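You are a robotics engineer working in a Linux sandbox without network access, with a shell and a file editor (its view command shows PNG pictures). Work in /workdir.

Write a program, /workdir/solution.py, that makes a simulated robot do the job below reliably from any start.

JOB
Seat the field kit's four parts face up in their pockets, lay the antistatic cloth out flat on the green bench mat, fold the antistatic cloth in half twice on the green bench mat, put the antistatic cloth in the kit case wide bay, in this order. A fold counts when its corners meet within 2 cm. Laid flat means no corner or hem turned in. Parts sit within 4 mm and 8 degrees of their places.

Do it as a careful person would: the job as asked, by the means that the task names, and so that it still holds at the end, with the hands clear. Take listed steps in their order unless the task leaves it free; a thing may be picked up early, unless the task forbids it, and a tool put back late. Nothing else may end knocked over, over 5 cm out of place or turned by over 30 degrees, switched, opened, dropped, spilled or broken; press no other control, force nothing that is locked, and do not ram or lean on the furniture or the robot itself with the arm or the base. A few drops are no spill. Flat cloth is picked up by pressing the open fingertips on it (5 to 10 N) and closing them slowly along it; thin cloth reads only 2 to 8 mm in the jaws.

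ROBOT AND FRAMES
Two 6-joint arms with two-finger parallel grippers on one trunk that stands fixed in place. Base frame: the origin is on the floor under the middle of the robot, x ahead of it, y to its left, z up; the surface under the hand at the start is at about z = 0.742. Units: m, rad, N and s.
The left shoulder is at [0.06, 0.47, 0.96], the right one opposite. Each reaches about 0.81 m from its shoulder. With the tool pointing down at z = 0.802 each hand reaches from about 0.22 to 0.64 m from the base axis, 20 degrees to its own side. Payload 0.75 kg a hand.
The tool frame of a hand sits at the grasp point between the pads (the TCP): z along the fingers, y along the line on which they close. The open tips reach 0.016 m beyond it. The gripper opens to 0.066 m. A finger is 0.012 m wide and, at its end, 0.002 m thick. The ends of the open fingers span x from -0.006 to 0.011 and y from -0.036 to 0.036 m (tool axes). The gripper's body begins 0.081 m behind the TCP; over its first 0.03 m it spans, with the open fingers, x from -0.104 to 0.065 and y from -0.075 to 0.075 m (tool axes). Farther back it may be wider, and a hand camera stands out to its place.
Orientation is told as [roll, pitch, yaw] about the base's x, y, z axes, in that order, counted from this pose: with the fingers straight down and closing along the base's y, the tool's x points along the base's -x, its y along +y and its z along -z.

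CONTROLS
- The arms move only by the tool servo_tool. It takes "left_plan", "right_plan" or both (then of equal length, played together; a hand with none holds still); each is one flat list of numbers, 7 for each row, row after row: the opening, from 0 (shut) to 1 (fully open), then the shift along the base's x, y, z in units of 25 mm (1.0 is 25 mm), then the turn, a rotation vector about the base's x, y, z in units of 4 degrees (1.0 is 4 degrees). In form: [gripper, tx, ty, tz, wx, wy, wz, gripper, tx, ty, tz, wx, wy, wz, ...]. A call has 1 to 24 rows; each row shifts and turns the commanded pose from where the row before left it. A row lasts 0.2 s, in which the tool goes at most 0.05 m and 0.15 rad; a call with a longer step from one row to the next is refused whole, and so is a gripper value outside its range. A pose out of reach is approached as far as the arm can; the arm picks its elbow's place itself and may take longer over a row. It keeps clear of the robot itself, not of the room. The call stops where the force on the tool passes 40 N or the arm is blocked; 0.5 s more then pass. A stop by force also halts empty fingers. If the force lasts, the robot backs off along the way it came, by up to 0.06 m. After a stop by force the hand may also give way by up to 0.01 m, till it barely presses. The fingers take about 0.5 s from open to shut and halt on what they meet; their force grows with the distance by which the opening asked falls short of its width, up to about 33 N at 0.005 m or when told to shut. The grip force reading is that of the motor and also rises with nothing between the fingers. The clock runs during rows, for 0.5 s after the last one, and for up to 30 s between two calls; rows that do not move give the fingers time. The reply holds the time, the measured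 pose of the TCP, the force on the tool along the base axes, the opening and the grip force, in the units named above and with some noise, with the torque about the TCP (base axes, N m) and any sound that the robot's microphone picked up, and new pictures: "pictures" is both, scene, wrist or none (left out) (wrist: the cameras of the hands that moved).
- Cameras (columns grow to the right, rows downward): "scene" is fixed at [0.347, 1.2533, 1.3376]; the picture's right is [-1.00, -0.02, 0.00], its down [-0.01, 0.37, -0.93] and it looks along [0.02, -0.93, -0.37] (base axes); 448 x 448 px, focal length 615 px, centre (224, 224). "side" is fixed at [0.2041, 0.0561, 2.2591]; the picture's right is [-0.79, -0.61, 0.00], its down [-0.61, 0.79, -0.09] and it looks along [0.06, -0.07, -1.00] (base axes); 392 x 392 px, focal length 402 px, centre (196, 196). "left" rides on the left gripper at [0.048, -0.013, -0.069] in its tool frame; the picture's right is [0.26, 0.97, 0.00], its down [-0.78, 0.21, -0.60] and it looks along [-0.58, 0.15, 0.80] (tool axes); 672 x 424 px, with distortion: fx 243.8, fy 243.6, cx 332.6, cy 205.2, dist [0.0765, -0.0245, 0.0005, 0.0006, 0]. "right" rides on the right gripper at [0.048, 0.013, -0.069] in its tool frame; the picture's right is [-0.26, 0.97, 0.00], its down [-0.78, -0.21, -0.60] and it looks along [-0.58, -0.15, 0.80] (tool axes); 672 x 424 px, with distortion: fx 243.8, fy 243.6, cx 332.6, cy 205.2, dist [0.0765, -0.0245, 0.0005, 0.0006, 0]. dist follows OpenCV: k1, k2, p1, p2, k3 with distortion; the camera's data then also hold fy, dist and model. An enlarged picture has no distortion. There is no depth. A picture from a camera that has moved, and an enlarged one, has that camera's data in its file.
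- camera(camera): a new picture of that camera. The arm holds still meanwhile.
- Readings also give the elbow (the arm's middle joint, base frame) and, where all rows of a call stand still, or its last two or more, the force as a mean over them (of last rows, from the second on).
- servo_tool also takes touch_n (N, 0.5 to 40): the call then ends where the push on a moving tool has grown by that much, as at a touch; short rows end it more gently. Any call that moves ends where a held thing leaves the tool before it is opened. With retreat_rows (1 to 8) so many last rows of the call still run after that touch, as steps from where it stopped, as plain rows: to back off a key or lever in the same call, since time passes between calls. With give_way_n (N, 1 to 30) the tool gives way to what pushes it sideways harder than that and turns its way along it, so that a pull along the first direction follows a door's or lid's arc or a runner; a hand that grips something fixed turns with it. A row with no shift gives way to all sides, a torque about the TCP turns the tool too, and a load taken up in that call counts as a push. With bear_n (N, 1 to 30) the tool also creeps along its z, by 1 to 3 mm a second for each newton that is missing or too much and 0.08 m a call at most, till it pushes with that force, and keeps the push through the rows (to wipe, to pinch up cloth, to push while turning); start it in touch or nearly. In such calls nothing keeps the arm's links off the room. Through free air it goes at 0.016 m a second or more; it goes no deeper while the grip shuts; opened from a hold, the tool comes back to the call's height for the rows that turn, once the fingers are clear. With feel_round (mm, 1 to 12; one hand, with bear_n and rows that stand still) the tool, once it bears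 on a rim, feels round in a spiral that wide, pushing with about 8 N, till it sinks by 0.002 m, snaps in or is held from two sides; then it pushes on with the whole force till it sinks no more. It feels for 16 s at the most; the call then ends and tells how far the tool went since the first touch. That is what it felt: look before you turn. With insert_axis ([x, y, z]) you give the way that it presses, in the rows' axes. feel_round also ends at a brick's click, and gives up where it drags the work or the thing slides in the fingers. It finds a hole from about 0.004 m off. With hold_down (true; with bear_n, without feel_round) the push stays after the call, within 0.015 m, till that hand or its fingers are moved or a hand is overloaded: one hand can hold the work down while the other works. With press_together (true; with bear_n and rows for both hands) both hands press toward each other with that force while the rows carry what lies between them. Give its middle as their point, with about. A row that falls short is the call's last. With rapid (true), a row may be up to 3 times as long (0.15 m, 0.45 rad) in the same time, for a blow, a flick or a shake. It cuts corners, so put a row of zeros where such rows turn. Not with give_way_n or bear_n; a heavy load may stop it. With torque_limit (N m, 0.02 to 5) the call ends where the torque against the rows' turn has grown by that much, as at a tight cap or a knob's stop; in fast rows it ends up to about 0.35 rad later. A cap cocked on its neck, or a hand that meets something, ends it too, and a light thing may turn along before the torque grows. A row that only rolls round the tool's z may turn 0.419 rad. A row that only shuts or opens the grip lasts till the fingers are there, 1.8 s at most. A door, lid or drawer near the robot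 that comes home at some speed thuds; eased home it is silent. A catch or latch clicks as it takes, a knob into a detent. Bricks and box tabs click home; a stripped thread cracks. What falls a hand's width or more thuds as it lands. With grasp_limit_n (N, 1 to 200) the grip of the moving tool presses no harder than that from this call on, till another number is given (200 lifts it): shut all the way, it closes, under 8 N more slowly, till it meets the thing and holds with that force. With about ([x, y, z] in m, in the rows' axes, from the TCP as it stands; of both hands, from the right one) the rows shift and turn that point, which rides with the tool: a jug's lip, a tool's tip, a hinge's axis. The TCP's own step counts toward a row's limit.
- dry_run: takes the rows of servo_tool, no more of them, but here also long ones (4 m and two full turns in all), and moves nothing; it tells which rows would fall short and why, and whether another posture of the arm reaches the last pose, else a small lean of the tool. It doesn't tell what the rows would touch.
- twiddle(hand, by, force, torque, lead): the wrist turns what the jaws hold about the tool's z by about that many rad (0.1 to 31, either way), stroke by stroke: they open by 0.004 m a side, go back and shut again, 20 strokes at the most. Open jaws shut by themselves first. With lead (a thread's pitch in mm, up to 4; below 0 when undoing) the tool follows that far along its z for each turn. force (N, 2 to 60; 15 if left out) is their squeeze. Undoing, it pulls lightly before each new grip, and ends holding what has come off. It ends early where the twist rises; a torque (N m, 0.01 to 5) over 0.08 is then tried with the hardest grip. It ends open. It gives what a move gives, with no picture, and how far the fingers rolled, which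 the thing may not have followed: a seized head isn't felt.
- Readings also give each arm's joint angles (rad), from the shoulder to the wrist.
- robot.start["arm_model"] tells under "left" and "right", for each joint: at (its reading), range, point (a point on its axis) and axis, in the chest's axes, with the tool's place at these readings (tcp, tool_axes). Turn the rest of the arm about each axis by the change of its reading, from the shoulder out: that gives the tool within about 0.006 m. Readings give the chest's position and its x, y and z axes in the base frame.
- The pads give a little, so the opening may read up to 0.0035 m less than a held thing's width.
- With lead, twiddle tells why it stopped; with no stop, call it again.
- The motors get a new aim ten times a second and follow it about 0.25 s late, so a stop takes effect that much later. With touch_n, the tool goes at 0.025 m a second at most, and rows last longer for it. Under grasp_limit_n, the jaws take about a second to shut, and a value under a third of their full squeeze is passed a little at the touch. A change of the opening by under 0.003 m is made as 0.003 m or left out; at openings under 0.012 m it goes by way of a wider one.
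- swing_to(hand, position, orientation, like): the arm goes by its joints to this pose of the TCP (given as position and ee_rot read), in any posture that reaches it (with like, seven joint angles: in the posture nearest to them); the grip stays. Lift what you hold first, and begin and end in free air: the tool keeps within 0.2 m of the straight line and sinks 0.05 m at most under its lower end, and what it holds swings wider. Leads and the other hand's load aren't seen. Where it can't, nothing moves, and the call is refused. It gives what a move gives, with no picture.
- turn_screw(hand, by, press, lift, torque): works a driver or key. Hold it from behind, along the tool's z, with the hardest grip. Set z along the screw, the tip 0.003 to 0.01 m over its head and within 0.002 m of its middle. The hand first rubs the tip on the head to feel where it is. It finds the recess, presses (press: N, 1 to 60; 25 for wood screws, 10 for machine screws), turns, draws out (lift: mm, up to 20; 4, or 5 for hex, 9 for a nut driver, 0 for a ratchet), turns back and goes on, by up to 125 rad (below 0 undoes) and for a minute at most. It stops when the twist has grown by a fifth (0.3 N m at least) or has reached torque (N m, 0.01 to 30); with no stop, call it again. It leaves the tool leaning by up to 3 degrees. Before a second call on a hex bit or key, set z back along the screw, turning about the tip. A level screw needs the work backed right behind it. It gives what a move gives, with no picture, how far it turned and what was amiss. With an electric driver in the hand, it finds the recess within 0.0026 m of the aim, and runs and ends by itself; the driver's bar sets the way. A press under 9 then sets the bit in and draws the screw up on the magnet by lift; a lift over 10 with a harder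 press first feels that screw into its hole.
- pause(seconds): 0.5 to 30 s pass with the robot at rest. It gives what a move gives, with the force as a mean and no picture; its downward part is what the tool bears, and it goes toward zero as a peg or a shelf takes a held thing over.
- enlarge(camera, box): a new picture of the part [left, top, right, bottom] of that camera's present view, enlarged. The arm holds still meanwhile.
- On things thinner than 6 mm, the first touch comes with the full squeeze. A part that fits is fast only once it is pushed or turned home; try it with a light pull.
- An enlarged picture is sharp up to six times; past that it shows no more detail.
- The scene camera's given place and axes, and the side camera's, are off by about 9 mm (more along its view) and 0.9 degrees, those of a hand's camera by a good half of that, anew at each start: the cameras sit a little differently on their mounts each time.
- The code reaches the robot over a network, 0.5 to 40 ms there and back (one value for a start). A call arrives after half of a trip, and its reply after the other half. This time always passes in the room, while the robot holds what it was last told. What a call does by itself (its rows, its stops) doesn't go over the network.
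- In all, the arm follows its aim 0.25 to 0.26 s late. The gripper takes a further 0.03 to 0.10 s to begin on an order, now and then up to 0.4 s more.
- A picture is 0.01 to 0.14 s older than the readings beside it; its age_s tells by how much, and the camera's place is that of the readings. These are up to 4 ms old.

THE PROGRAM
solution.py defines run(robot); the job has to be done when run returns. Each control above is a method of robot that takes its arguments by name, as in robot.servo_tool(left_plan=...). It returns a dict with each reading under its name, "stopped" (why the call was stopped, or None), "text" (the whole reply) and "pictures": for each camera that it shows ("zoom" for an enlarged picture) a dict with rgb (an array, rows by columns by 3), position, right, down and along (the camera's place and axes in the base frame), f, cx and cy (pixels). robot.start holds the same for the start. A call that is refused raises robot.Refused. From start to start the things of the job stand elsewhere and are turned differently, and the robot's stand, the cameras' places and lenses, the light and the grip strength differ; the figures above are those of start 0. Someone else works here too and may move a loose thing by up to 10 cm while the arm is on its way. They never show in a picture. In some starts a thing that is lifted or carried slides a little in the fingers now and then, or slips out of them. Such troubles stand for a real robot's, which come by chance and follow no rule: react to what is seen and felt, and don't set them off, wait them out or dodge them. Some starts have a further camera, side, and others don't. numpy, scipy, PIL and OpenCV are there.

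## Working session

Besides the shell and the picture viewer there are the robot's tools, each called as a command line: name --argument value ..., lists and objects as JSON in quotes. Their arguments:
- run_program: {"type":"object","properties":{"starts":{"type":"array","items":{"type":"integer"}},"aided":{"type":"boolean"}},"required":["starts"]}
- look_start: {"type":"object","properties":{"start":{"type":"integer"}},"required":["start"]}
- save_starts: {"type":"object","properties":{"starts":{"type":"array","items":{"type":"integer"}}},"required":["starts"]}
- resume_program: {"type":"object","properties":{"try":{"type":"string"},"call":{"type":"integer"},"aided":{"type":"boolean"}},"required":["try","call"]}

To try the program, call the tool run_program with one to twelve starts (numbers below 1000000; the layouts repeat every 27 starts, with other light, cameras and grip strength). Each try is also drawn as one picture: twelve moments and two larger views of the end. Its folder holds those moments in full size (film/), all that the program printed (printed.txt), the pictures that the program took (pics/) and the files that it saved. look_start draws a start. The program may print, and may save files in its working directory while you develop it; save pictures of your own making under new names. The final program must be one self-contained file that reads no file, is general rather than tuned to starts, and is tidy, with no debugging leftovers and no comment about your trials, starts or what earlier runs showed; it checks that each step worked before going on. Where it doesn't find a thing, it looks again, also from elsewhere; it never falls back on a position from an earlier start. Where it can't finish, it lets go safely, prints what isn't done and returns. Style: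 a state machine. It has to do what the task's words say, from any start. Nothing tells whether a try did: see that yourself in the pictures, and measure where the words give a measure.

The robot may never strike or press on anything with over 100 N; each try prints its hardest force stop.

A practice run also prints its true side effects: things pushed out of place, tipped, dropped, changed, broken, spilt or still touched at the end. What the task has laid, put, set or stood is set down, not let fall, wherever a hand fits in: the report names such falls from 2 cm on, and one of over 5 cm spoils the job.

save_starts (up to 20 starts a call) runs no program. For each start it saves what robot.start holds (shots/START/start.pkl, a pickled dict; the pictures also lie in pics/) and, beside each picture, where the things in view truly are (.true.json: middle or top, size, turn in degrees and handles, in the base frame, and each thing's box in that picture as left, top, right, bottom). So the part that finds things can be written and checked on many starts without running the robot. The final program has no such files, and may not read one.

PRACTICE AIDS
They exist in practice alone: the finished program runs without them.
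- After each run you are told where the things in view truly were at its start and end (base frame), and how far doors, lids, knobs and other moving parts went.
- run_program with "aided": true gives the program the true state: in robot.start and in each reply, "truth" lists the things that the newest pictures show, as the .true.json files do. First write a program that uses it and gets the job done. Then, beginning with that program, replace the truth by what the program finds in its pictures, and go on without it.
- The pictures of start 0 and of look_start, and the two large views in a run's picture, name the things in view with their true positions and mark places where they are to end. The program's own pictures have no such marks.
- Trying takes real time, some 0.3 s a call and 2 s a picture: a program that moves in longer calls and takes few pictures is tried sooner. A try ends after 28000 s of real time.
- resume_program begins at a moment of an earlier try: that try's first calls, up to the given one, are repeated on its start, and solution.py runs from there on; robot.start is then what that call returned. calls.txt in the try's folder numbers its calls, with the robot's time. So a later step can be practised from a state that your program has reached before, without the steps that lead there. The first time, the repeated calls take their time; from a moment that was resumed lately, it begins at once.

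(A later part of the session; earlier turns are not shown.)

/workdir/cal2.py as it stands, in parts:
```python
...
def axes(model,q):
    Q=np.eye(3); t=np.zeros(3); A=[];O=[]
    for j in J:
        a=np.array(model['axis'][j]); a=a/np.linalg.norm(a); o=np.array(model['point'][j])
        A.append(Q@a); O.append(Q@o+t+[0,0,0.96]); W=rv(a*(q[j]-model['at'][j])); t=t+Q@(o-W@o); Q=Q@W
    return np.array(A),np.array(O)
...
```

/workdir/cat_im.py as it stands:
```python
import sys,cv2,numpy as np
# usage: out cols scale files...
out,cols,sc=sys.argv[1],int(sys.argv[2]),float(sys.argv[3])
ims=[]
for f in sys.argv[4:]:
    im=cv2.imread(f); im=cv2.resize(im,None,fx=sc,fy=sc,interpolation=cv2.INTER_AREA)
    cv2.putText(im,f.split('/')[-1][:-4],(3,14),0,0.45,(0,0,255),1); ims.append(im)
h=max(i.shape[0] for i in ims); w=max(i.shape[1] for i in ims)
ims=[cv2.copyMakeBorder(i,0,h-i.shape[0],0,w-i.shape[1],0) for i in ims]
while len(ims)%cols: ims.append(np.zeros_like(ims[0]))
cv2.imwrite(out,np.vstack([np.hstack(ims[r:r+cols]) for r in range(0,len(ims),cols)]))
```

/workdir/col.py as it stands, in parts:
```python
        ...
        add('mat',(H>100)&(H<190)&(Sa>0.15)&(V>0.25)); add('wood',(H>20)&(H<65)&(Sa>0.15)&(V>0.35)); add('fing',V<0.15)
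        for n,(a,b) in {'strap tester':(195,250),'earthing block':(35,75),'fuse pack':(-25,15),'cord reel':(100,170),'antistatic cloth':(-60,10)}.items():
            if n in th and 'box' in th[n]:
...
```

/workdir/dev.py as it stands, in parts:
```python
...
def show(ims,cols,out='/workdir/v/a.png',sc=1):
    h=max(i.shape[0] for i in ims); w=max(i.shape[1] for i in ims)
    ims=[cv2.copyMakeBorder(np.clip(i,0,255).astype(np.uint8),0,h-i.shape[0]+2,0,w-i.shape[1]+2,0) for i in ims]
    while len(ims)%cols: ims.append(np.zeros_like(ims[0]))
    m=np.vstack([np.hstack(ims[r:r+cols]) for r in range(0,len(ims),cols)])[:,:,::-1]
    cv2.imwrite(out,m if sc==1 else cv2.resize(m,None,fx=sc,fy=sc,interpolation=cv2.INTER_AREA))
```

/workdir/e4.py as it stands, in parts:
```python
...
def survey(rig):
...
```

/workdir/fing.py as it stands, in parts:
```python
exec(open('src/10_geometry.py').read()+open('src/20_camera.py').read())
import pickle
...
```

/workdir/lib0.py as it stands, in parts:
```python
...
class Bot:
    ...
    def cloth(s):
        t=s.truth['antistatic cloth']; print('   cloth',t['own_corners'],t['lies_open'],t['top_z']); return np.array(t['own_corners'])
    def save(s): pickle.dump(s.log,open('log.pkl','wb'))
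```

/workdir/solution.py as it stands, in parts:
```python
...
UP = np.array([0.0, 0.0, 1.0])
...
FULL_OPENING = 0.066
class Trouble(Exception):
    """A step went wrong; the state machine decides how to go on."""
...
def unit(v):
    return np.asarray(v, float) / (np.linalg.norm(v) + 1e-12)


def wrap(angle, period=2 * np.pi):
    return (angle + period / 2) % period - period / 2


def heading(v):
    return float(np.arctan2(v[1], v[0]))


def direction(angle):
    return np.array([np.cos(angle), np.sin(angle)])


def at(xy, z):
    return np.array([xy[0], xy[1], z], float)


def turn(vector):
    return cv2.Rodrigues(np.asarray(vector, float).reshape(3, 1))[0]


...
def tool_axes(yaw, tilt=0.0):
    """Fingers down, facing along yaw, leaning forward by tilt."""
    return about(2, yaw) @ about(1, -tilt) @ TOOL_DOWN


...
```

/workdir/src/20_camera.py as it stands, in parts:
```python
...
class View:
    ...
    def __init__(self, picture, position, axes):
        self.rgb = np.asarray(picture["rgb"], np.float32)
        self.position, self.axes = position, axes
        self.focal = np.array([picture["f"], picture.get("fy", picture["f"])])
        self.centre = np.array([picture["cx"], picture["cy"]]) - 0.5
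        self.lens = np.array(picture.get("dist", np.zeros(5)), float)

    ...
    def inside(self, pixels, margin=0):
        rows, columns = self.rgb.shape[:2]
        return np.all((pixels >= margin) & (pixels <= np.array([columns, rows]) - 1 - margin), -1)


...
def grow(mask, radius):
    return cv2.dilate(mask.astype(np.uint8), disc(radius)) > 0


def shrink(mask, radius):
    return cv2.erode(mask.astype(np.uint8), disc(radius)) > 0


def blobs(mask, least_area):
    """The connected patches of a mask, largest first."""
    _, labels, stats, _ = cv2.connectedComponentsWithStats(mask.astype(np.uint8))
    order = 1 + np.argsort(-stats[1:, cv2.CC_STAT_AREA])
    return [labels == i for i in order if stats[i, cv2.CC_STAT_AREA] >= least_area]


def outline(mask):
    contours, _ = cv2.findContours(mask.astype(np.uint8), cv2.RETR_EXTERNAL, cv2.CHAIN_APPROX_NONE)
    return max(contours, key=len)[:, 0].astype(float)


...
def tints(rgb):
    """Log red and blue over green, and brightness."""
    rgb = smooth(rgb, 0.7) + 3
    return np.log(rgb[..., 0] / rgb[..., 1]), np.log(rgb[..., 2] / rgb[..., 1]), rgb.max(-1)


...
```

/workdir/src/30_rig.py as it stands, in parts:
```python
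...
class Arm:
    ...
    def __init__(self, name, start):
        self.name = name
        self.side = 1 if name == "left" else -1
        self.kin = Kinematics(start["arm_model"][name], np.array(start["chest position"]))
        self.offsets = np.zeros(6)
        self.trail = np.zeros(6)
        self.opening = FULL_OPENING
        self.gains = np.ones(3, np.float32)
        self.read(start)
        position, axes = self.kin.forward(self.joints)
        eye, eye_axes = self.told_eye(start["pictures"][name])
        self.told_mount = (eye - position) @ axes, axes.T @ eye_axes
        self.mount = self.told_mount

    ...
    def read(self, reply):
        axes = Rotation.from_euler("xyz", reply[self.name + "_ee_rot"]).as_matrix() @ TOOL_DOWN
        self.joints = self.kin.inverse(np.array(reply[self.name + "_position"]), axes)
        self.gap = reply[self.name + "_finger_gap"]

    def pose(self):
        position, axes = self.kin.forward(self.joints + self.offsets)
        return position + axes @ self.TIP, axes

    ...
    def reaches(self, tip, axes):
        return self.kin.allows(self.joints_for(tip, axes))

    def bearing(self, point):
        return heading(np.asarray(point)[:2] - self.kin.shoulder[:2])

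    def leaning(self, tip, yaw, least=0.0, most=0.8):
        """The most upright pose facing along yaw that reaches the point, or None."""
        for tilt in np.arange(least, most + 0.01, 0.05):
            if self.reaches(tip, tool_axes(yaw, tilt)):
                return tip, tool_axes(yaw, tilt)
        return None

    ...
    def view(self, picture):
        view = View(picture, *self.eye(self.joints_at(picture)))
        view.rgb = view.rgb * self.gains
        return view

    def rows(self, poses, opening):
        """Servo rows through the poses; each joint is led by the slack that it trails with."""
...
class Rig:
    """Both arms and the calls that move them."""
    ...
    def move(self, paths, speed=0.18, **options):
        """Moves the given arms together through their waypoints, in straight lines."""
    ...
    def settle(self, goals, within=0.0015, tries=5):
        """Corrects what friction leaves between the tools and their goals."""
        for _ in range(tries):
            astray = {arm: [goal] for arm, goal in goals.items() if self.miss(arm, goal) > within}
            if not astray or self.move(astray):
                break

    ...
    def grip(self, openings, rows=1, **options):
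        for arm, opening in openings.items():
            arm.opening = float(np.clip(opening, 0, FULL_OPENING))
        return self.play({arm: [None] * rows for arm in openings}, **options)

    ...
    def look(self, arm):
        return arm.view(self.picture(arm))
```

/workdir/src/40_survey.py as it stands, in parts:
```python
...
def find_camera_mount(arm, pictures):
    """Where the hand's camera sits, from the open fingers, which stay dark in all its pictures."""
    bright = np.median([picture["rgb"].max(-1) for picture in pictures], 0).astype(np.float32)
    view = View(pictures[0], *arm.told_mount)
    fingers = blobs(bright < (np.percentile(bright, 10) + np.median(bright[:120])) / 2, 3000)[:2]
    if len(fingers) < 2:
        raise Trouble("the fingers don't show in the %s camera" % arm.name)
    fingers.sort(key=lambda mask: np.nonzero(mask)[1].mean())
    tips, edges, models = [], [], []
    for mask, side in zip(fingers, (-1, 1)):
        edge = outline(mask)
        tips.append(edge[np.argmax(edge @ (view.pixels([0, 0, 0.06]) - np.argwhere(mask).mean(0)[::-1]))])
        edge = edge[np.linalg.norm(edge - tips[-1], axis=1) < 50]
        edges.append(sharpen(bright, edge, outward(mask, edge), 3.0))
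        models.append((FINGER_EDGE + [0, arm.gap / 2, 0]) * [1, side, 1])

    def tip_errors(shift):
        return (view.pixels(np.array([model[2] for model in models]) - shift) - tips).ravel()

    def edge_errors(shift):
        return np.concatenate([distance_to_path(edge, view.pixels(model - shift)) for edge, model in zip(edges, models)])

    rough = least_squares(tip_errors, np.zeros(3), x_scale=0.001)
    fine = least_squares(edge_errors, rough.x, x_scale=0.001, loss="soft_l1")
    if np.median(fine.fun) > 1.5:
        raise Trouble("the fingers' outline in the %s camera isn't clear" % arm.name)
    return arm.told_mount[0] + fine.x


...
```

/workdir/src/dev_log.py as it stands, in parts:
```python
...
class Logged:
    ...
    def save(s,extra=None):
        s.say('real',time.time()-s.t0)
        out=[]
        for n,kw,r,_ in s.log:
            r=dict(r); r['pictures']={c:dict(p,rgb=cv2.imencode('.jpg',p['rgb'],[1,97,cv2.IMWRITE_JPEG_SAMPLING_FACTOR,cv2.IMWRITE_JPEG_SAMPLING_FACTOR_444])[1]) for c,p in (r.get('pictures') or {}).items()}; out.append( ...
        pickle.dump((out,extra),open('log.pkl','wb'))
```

View /workdir/v/a.png

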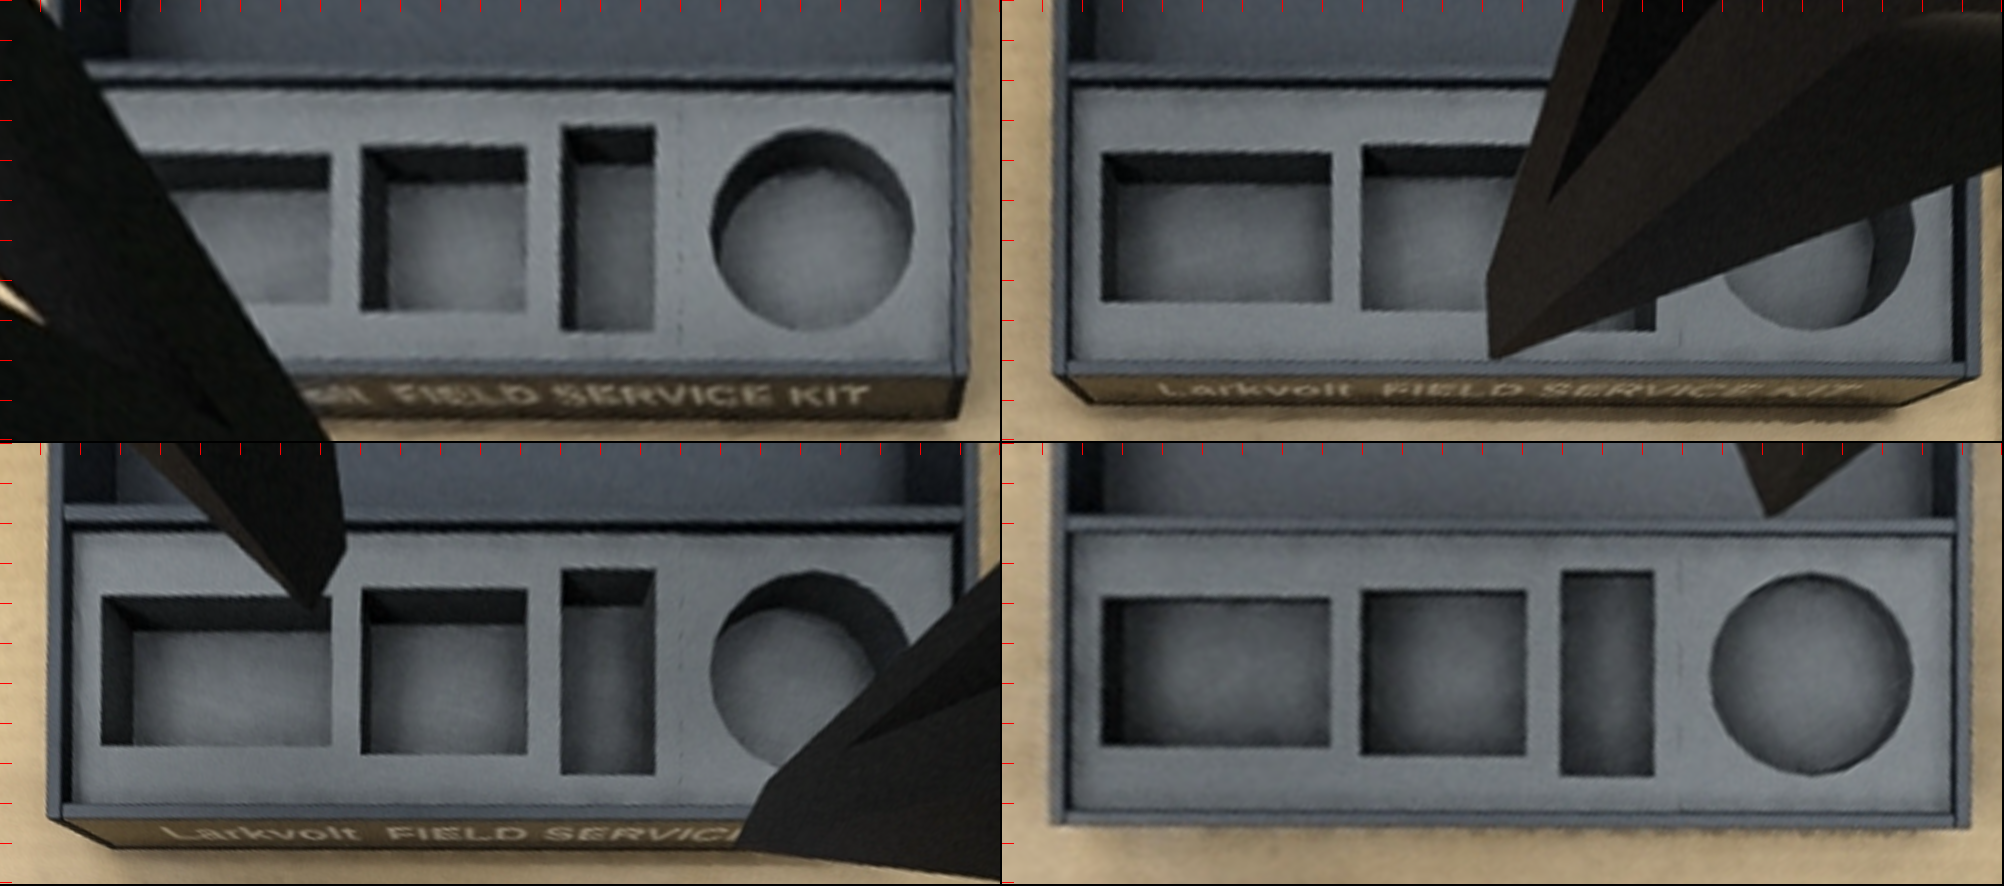

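```bash
cd /workdir
python3 - <<'E'
s=open('src/40_survey.py').read()
s=s.replace("""    fingers.sort(key""","""    arm.fingers = grow(fingers[0] | fingers[1], 4)
    fingers.sort(key""")
open('src/40_survey.py','w').write(s)
s=open('src/30_rig.py').read()
s=s.replace("""        self.gains = np.ones(3, np.float32)
""","""        self.gains = np.ones(3, np.float32)
        self.fingers = None
""")
s=s.replace("""        view.rgb = view.rgb * self.gains
""","""        view.rgb = view.rgb * self.gains
        if self.opening == FULL_OPENING:
            view.hidden = self.fingers
""")
open('src/30_rig.py','w').write(s)
s=open('src/20_camera.py').read()
s=s.replace("""        self.lens = np""","""        self.hidden = None
        self.lens = np""")
s+='''

class Chart:
    """A grid on a level plane: rows run along the base's x, columns along its y."""

    def __init__(self, low, high, z, step):
        self.low, self.z, self.step = np.array(low, float), z, step
        x, y = np.meshgrid(np.arange(low[0], high[0], step), np.arange(low[1], high[1], step), indexing="ij")
        self.points = np.stack([x, y, np.full_like(x, z)], -1)

    def draw(self, view):
        """The view as seen from straight above, and where it shows the plane at all."""
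        pixels = view.pixels(self.points).astype(np.float32)
        shown = view.inside(pixels, 1) & ((self.points - view.position) @ view.axes[:, 2] > 0.02)
        if view.hidden is not None:
            shown &= cv2.remap(view.hidden.astype(np.uint8), pixels, None, cv2.INTER_NEAREST) == 0
        return cv2.remap(view.rgb, pixels, None, cv2.INTER_LINEAR), shown

    def places(self, cells):
        return self.low + np.asarray(cells, float)[..., ::-1] * self.step

    def cells(self, places):
        return ((np.asarray(places, float)[..., :2] - self.low) / self.step)[..., ::-1]
'''
open('src/20_camera.py','w').write(s)
E
cat > e5.py <<'E'
def cloth_mask(rgb):
    red,blue,bright=tints(rgb)
    return (red>0.2)&(blue>-0.07)&(blue>0.3*red-0.25)&(bright>35),bright
def over(arm,target,back=0.24,z=1.32):
    b=arm.bearing(target); d=np.linalg.norm(np.asarray(target[:2])-arm.kin.shoulder[:2])
    r=np.clip(d-back+0.05,0.2,0.46); axes=tool_axes(b,0.0 if r>0.4 else -0.1)
    return at(arm.kin.shoulder[:2]+r*direction(b),z)+axes[:,2]*0.216,axes
class W: pass
def look_cloth(rig,tag,target=None):
    target=W.mat.centre-[0.05,0] if target is None else target
    rig.move({a:[over(a,target+[0,0.05*a.side] if a.side<0 else W.mat.centre+[-0.05,0.1])] for a in rig.arms}); rig.grip({a:FULL_OPENING for a in rig.arms})
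    ch=Chart((0.2,-0.8),(0.82,0.25),W.z+0.003,0.0015); yes=no=False; best=None
    for a in rig.arms:
        v=rig.look(a); rgb,shown=ch.draw(v); m,br=cloth_mask(rgb)
        yes=yes|(m&shown); no=no|(~m&shown&(br>60))
        d=np.where(shown&(br>35),np.linalg.norm(ch.points-v.position,axis=-1),9)
        if best is None: best,im=d,rgb*shown[...,None]
        else: im=np.where((d<best)[...,None],rgb,im)
    m=blobs(grow(shrink(grow(yes&~no,2),3),1),500)[0]; c=ch.places(outline(m))
    im=np.clip(im,0,255).astype(np.uint8); cv2.polylines(im,[outline(m).astype(np.int32)],True,(255,255,0),1)
    t=rig.robot.truth.get('antistatic cloth')
    if t:
        for i,p in enumerate(t['own_corners']): cv2.circle(im,tuple(ch.cells(p).astype(int).tolist()),4,(0,0,255),-1)
        log(tag,np.array(t['own_corners']).tolist(),t['lies_open'],t['top_z'],'area %.4f'%(cv2.contourArea(c.astype(np.float32))))
    im=im[::-1,::-1].copy(); cv2.putText(im,tag,(5,20),0,0.6,(255,0,0),2); W.k+=1
    cv2.imwrite('m%02d.png'%W.k,im[:,:,::-1])
    return c
def resample(c,step=0.003):
    c=np.vstack([c,c[:1]]); s=np.r_[0,np.cumsum(np.linalg.norm(np.diff(c,axis=0),axis=1))]; t=np.arange(0,s[-1],step)
    return np.stack([np.interp(t,s,c[:,0]),np.interp(t,s,c[:,1])],1)
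def tips(c,span=0.04):
    c=resample(c); k=int(span/0.003); a=np.roll(c,k,0)-c; b=np.roll(c,-k,0)-c
    ang=np.arccos((a*b).sum(1)/np.linalg.norm(a,axis=1)/np.linalg.norm(b,axis=1)); out=[]
    for i in np.argsort(ang):
        if ang[i]>2.3: break
        d=unit(unit(a[i])+unit(b[i]))
        if cv2.pointPolygonTest(c.astype(np.float32),tuple(map(float,c[i]+0.01*d)),False)>0 and all(np.linalg.norm(c[i]-o[0])>0.03 for o in out): out.append((c[i],d,ang[i],i))
    return c,out
def face(arm,xy,line):
    b=arm.bearing(xy); yaw=b+wrap(line-b,np.pi)
    for f in np.arange(0,1.01,0.1):
        p=arm.leaning(at(xy,W.z-0.003),yaw+(b-yaw)*f)
        if p: return p[1]
    raise Trouble('reach')
def pinch(rig,jobs,opening=0.03,force=6,steps=3):
    goal={a:(at(xy,W.z+0.004),face(a,xy,line)) for a,(xy,line) in jobs.items()}
    for a in jobs: a.opening=opening
    rig.move({a:[(g[0]+0.1*UP,g[1]),(g[0]+0.03*UP,g[1])] for a,g in goal.items()})
    rig.settle({a:(g[0]+0.025*UP,g[1]) for a,g in goal.items()},0.002,2)
    rig.move({a:[g] for a,g in goal.items()},0.06); rig.settle(goal,0.002,2)
    for a in jobs:
        rig.grip({a:opening},2,bear_n=force); log('pressed',a.name,(a.pose()[0]-goal[a][0])*1e3)
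        plan=[]
        for g in np.linspace(opening,0,steps+1)[1:]: plan+=[float(g/FULL_OPENING),0,0,0,0,0,0]
        r=rig.robot.servo_tool(**{a.name+'_plan':plan},bear_n=force); a.opening=0; a.read(r); log('closed',a.name,a.gap,(a.pose()[0]-goal[a][0])*1e3)
    rig.move({a:[(g[0]+0.05*UP,g[1])] for a,g in goal.items()},0.08); log('lifted',[a.gap for a in jobs])
def carry(arm,p,yaw=None):
    b=arm.bearing(p); yaw=b if yaw is None else yaw
    for t in np.arange(0,1.5,0.05):
        R=turn(np.array([np.sin(b),-np.cos(b),0])*t)@tool_axes(yaw)
        if arm.reaches(p,R): return p,R
    raise Trouble('reach %s %s'%(arm.name,p))
def yaw_of(arm): return heading(arm.pose()[1][:,1])-np.pi/2
def release(rig,arms):
    rig.grip({a:0.035 for a in arms},2)
    rig.move({a:[(a.pose()[0]+0.08*UP,a.pose()[1])] for a in arms},0.1)
def hang_drag(rig):
    a=rig.right; x=W.mat.centre[0]-0.08; y=W.mat.centre[1]; p=a.pose()[0]
    rig.move({a:[carry(a,at(p,W.z+0.25),yaw_of(a)),carry(a,np.array([x,y-0.42,W.z+0.47]))]}); rig.grip({a:0},2); rig.robot.camera(camera='scene'); log('hang',rig.robot.truth['antistatic cloth']['own_corners'])
    rig.move({a:[carry(a,np.array([x,y-0.42+0.5*s,W.z+0.46-0.42*s])) for s in (0.25,0.5,0.75,1)]+[carry(a,np.array([x,y+0.17,W.z+0.012]))]},0.15)
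    release(rig,[a])
def lay(rig,width,yc,x1,drop=0.33):
    x0=0.24; A=rig.arms
    rig.move({a:[carry(a,at(a.pose()[0],W.z+0.2),yaw_of(a)),carry(a,np.array([x0+0.06,yc+a.side*width/2,W.z+drop+0.04]),-a.side*0.6),carry(a,np.array([x0,yc+a.side*width/2,W.z+drop]),-a.side*0.6)] for a in A},0.15)
    rig.grip({a:0 for a in A},2); rig.robot.camera(camera='scene'); log('hang2',rig.robot.truth['antistatic cloth']['own_corners'],[a.gap for a in A])
    rig.move({a:[carry(a,np.array([x0+(x1-x0)*s,yc+a.side*width/2,W.z+h]),-a.side*0.6) for s,h in((0.3,drop*0.7),(0.6,drop*0.35),(0.85,0.035),(1,0.01))] for a in A},0.12)
    release(rig,A)
E
cat > e5m.py <<'E'
def run(robot):
    global log
    robot=Logged(robot); log=robot.say; rig=Rig(robot); W.k=0
    try:
        W.mat,W.z=survey(rig); R=rig.right; L=rig.left
        c,T=tips(look_cloth(rig,'heap',W.mat.centre+[-0.03,-0.33]))
        T=[t for t in T if t[0][1]>W.mat.centre[1]-0.43]; p,d,ang,_=T[0]; log('tip',p,ang)
        pinch(rig,{R:(p+0.018*d,heading(d))}); hang_drag(rig)
        c,T=tips(look_cloth(rig,'drag1'))
        p,d,ang,_=min(T,key=lambda t:t[0][1]); log('tip',p,ang)
        pinch(rig,{R:(p+0.018*d,heading(d))}); hang_drag(rig)
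        c,T=tips(look_cloth(rig,'drag2'))
        p,d,ang,i=min(T,key=lambda t:t[0][1]); pa,da,_,_=max(T,key=lambda t:t[0][1])
        j=min(((i+k)%len(c) for k in(-32,32)),key=lambda j:-np.linalg.norm(c[j]-p)); t=unit(c[(j+4)%len(c)]-c[j-4]); n=np.array([-t[1],t[0]])
        if cv2.pointPolygonTest(c.astype(np.float32),tuple(map(float,c[j]+0.01*n)),False)<0: n=-n
        pinch(rig,{L:(pa+0.018*da,heading(da)),R:(c[j]+0.01*n,heading(n))})
        lay(rig,0.345,W.mat.centre[1]+0.02,0.56,0.28)
        look_cloth(rig,'lay1')
    finally: robot.save({a.name:(a.offsets,a.mount,a.gains) for a in rig.arms})
E
cat src/[1-4]*.py src/dev_log.py e4.py e5.py e5m.py > solution.py
```

```text
(no output)
```

run_program --starts '[0,1,3,10]' --aided true

```text
start 0: the program ran to its end; ended at 141 s after 99 calls; force stops 0; side effects: none; picture: runs/008_start0/film.png
truly, at the start (base frame, m): strap tester middle [0.325, 0.189, 0.757], turned -122.0 degrees; earthing block middle [0.408, 0.454, 0.759], turned 27.0 degrees; fuse pack middle [0.279, 0.435, 0.757], turned 113.0 degrees; cord reel middle [0.311, 0.295, 0.756], turned -133.0 degrees; antistatic cloth middle [0.436, -0.445, 0.758], its own corners [[0.333, -0.471, 0.741], [0.387, -0.389, 0.741], [0.523, -0.493, 0.741], [0.456, -0.532, 0.767]], 24% lying open; green bench mat top [0.5, -0.09, 0.742], turned -90.0 degrees; kit case wide bay top [0.565, 0.272, 0.744], turned -90.0 degrees; kit case middle [0.528, 0.272, 0.753], turned -180.0 degrees
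truly, at the end (base frame, m): strap tester middle [0.325, 0.189, 0.757], turned -122.0 degrees; earthing block middle [0.408, 0.454, 0.759], turned 27.0 degrees; fuse pack middle [0.279, 0.435, 0.757], turned 113.0 degrees; cord reel middle [0.311, 0.295, 0.756], turned -133.0 degrees; antistatic cloth middle [0.398, 0.063, 0.754], its own corners [[0.485, -0.083, 0.743], [0.289, 0.126, 0.743], [0.582, 0.136, 0.75], [0.349, 0.154, 0.741]], 38% lying open; green bench mat top [0.5, -0.09, 0.742], turned -90.0 degrees; kit case wide bay top [0.565, 0.272, 0.744], turned -90.0 degrees; kit case middle [0.528, 0.272, 0.753], turned -180.0 degrees
solution.py:589: RuntimeWarning: invalid value encountered in arccos
  ang=np.arccos((a*b).sum(1)/np.linalg.norm(a,axis=1)/np.linalg.norm(b,axis=1)); out=[]

start 1: the program ran to its end; ended at 129 s after 97 calls; force stops 0; side effects: none; picture: runs/008_start1/film.png
truly, at the start (base frame, m): strap tester middle [0.32, 0.3, 0.757], turned -81.0 degrees; earthing block middle [0.301, 0.394, 0.759], turned -101.0 degrees; fuse pack middle [0.426, 0.458, 0.757], turned -155.0 degrees; cord reel middle [0.305, 0.181, 0.756], turned -57.0 degrees; antistatic cloth middle [0.409, -0.445, 0.758], its own corners [[0.301, -0.461, 0.741], [0.378, -0.381, 0.741], [0.504, -0.503, 0.741], [0.391, -0.55, 0.741]], 28% lying open; green bench mat top [0.5, -0.09, 0.742], turned -90.0 degrees; kit case wide bay top [0.565, 0.272, 0.744], turned -90.0 degrees; kit case middle [0.528, 0.272, 0.753], turned -180.0 degrees
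truly, at the end (base frame, m): strap tester middle [0.32, 0.3, 0.757], turned -81.0 degrees; earthing block middle [0.301, 0.394, 0.759], turned -101.0 degrees; fuse pack middle [0.426, 0.458, 0.757], turned -155.0 degrees; cord reel middle [0.305, 0.181, 0.756], turned -57.0 degrees; antistatic cloth middle [0.379, 0.08, 0.751], its own corners [[0.559, 0.094, 0.795], [0.32, 0.162, 0.764], [0.245, -0.042, 0.691], [0.308, 0.148, 0.741]], 33% lying open; green bench mat top [0.5, -0.09, 0.742], turned -90.0 degrees; kit case wide bay top [0.565, 0.272, 0.744], turned -90.0 degrees; kit case middle [0.528, 0.272, 0.753], turned -180.0 degrees
solution.py:589: RuntimeWarning: invalid value encountered in arccos
  ang=np.arccos((a*b).sum(1)/np.linalg.norm(a,axis=1)/np.linalg.norm(b,axis=1)); out=[]

start 3: the program ran to its end; ended at 142 s after 98 calls; force stops 1, the hardest at 40 N; side effects: none; picture: runs/008_start3/film.png
truly, at the start (base frame, m): strap tester middle [0.332, 0.181, 0.757], turned -105.0 degrees; earthing block middle [0.329, 0.248, 0.759], turned -81.0 degrees; fuse pack middle [0.368, 0.352, 0.757], turned 118.0 degrees; cord reel middle [0.264, 0.06, 0.756], turned -126.0 degrees; antistatic cloth middle [0.443, -0.589, 0.759], its own corners [[0.342, -0.54, 0.741], [0.464, -0.523, 0.741], [0.484, -0.696, 0.741], [0.372, -0.681, 0.741]], 25% lying open; green bench mat top [0.501, -0.19, 0.742], turned -90.0 degrees; kit case wide bay top [0.565, 0.172, 0.744], turned -90.0 degrees; kit case middle [0.528, 0.172, 0.753], turned -180.0 degrees
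truly, at the end (base frame, m): strap tester middle [0.332, 0.181, 0.757], turned -105.0 degrees; earthing block middle [0.329, 0.248, 0.759], turned -81.0 degrees; fuse pack middle [0.368, 0.352, 0.757], turned 118.0 degrees; cord reel middle [0.264, 0.06, 0.756], turned -126.0 degrees; antistatic cloth middle [0.39, -0.048, 0.752], its own corners [[0.346, -0.228, 0.748], [0.341, -0.08, 0.75], [0.592, 0.038, 0.757], [0.311, -0.079, 0.753]], 28% lying open; green bench mat top [0.501, -0.19, 0.742], turned -90.0 degrees; kit case wide bay top [0.565, 0.172, 0.744], turned -90.0 degrees; kit case middle [0.528, 0.172, 0.753], turned -180.0 degrees
truly, parts that move: shipping carton right bottom flap turns from 90 (shut) to 0 (open) degrees: -0 at the start, -0 to -0 on the way, -0 at the end; shipping carton back bottom flap turns from 90 (shut) to 0 (open) degrees: 0 at the start, 0 to 0 on the way, 0 at the end; shipping carton right wall turns from 90 (shut) to 0 (open) degrees: 2 at the start, 2 to 2 on the way, 2 at the end; shipping carton back wall turns from 90 (shut) to 0 (open) degrees: 178 at the start, 178 to 178 on the way, 178 at the end
solution.py:589: RuntimeWarning: invalid value encountered in arccos
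  ang=np.arccos((a*b).sum(1)/np.linalg.norm(a,axis=1)/np.linalg.norm(b,axis=1)); out=[]

start 10: the program ran to its end; ended at 139 s after 100 calls; force stops 0; side effects: none; picture: runs/008_start10/film.png
truly, at the start (base frame, m): strap tester middle [0.31, 0.347, 0.757], turned 80.0 degrees; earthing block middle [0.334, 0.473, 0.759], turned 82.0 degrees; fuse pack middle [0.463, 0.44, 0.757], turned 136.0 degrees; cord reel middle [0.316, 0.174, 0.756], turned 153.0 degrees; antistatic cloth middle [0.469, -0.418, 0.756], its own corners [[0.344, -0.394, 0.741], [0.481, -0.368, 0.741], [0.533, -0.514, 0.741], [0.419, -0.506, 0.741]], 29% lying open; green bench mat top [0.5, -0.09, 0.742], turned -90.0 degrees; kit case wide bay top [0.565, 0.272, 0.744], turned -90.0 degrees; kit case middle [0.528, 0.272, 0.753], turned -180.0 degrees
truly, at the end (base frame, m): strap tester middle [0.31, 0.347, 0.757], turned 80.0 degrees; earthing block middle [0.334, 0.473, 0.759], turned 82.0 degrees; fuse pack middle [0.463, 0.44, 0.757], turned 136.0 degrees; cord reel middle [0.316, 0.174, 0.756], turned 153.0 degrees; antistatic cloth middle [0.403, -0.204, 0.756], its own corners [[0.499, -0.283, 0.743], [0.387, -0.252, 0.743], [0.364, -0.07, 0.743], [0.361, -0.244, 0.755]], 27% lying open; green bench mat top [0.5, -0.09, 0.742], turned -90.0 degrees; kit case wide bay top [0.565, 0.272, 0.744], turned -90.0 degrees; kit case middle [0.528, 0.272, 0.753], turned -180.0 degrees
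truly, parts that move: shipping carton right bottom flap turns from 90 (shut) to 0 (open) degrees: -0 at the start, -0 to -0 on the way, -0 at the end
solution.py:589: RuntimeWarning: invalid value encountered in arccos
  ang=np.arccos((a*b).sum(1)/np.linalg.norm(a,axis=1)/np.linalg.norm(b,axis=1)); out=[]
```

```bash
cd /workdir; cat runs/008_start0/log.txt; grep -h -e STOP -e real -e lifted runs/008*/log.txt; python3 cat_im.py v/a.png 4 0.7 runs/008*/m0*.png
```

```text
0 t0 rough mat [ 0.544  -0.0152]
36 t35 mat [ 0.4941 -0.0859  0.0048] 0.7431 0.1726 cpu 1.1917
36 t35 left [-0.2 -0.3 -0.3  1.3  3.3 -0.4] [-1.0234  4.2371 -2.3977] [1.003  1.     1.0056]
36 t35 right [-0.8 -0.3 -0.8  3.6  2.1 -1.6] [ 3.9938 -0.6945  1.8039] [0.9923 1.     1.0022]
40 t39 heap [[0.333, -0.471, 0.741], [0.387, -0.389, 0.741], [0.523, -0.493, 0.741], [0.456, -0.532, 0.767]] 0.24 0.803 area 0.0265
40 t39 tip [ 0.3221 -0.4631] 1.271
46 t46 pressed right [ 0.5427 -1.0836 -3.1737]
47 t49 closed right 0.0023 [ 1.5293 -1.5991 -4.6268]
48 t50 lifted [0.0023]
51 t55 hang [[0.403, -0.5, 1.206], [0.411, -0.53, 0.902], [0.443, -0.462, 0.771], [0.4, -0.496, 0.921]]
59 t68 drag1 [[0.415, 0.114, 0.744], [0.409, -0.219, 0.746], [0.469, -0.346, 0.741], [0.371, -0.192, 0.743]] 0.4 0.771 area 0.0442
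59 t68 tip [ 0.4651 -0.3335] 1.7181
65 t75 pressed right [-1.9047 -1.1269 -4.223 ]
66 t82 closed right 0.0026 [-0.8884 -0.5201 -4.4246]
67 t83 lifted [0.0023]
70 t89 hang [[0.479, -0.483, 0.774], [0.412, -0.45, 0.918], [0.41, -0.511, 1.225], [0.506, -0.517, 0.917]]
78 t102 drag2 [[0.557, -0.336, 0.741], [0.411, -0.144, 0.743], [0.425, 0.102, 0.772], [0.496, -0.211, 0.743]] 0.44 0.776 area 0.0477
85 t111 pressed left [-1.3664 -0.8184 -2.91  ]
86 t117 closed left 0.002 [ 4.1436 -1.4938 -3.2755]
87 t118 pressed right [-0.1962 -0.4581 -3.1331]
88 t124 closed right 0.0 [ 1.3386 -1.4519 -3.3536]
89 t125 lifted [0.002, 0.0]
92 t130 hang2 [[0.485, -0.083, 0.743], [0.264, 0.12, 0.741], [0.232, 0.106, 1.054], [0.281, 0.134, 0.744]] [0.0017, 0.0]
99 t141 lay1 [[0.485, -0.083, 0.743], [0.289, 0.126, 0.743], [0.582, 0.136, 0.75], [0.349, 0.154, 0.741]] 0.38 0.803 area 0.0414
99 t141 real 252.1754
48 t50 lifted [0.0023]
67 t83 lifted [0.0023]
89 t125 lifted [0.002, 0.0]
99 t141 real 252.1754
48 t51 lifted [0.0026]
65 t80 lifted [0.0021]
87 t112 lifted [0.0023, 0.0]
97 t129 real 195.3959
49 t55 STOP stopped in row 4 (right hand): the held thing left the tool; the commanded pose is now the measured one
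49 t55 lifted [0.0]
69 t84 lifted [0.0031]
90 t124 lifted [0.001, 0.002]
100 t139 real 191.7264
48 t51 lifted [0.0023]
66 t79 lifted [0.0023]
68 t85 STOP stopped in row 1 (right hand): the force on the tool passed its limit at 40 N (the readings are from after the stop); the commanded pose is now the measured one
88 t124 STOP stopped in row 4 (right hand): the held thing left the tool; the commanded pose is now the measured one
88 t124 lifted [0.0027, 0.0004]
98 t141 real 245.1475
```

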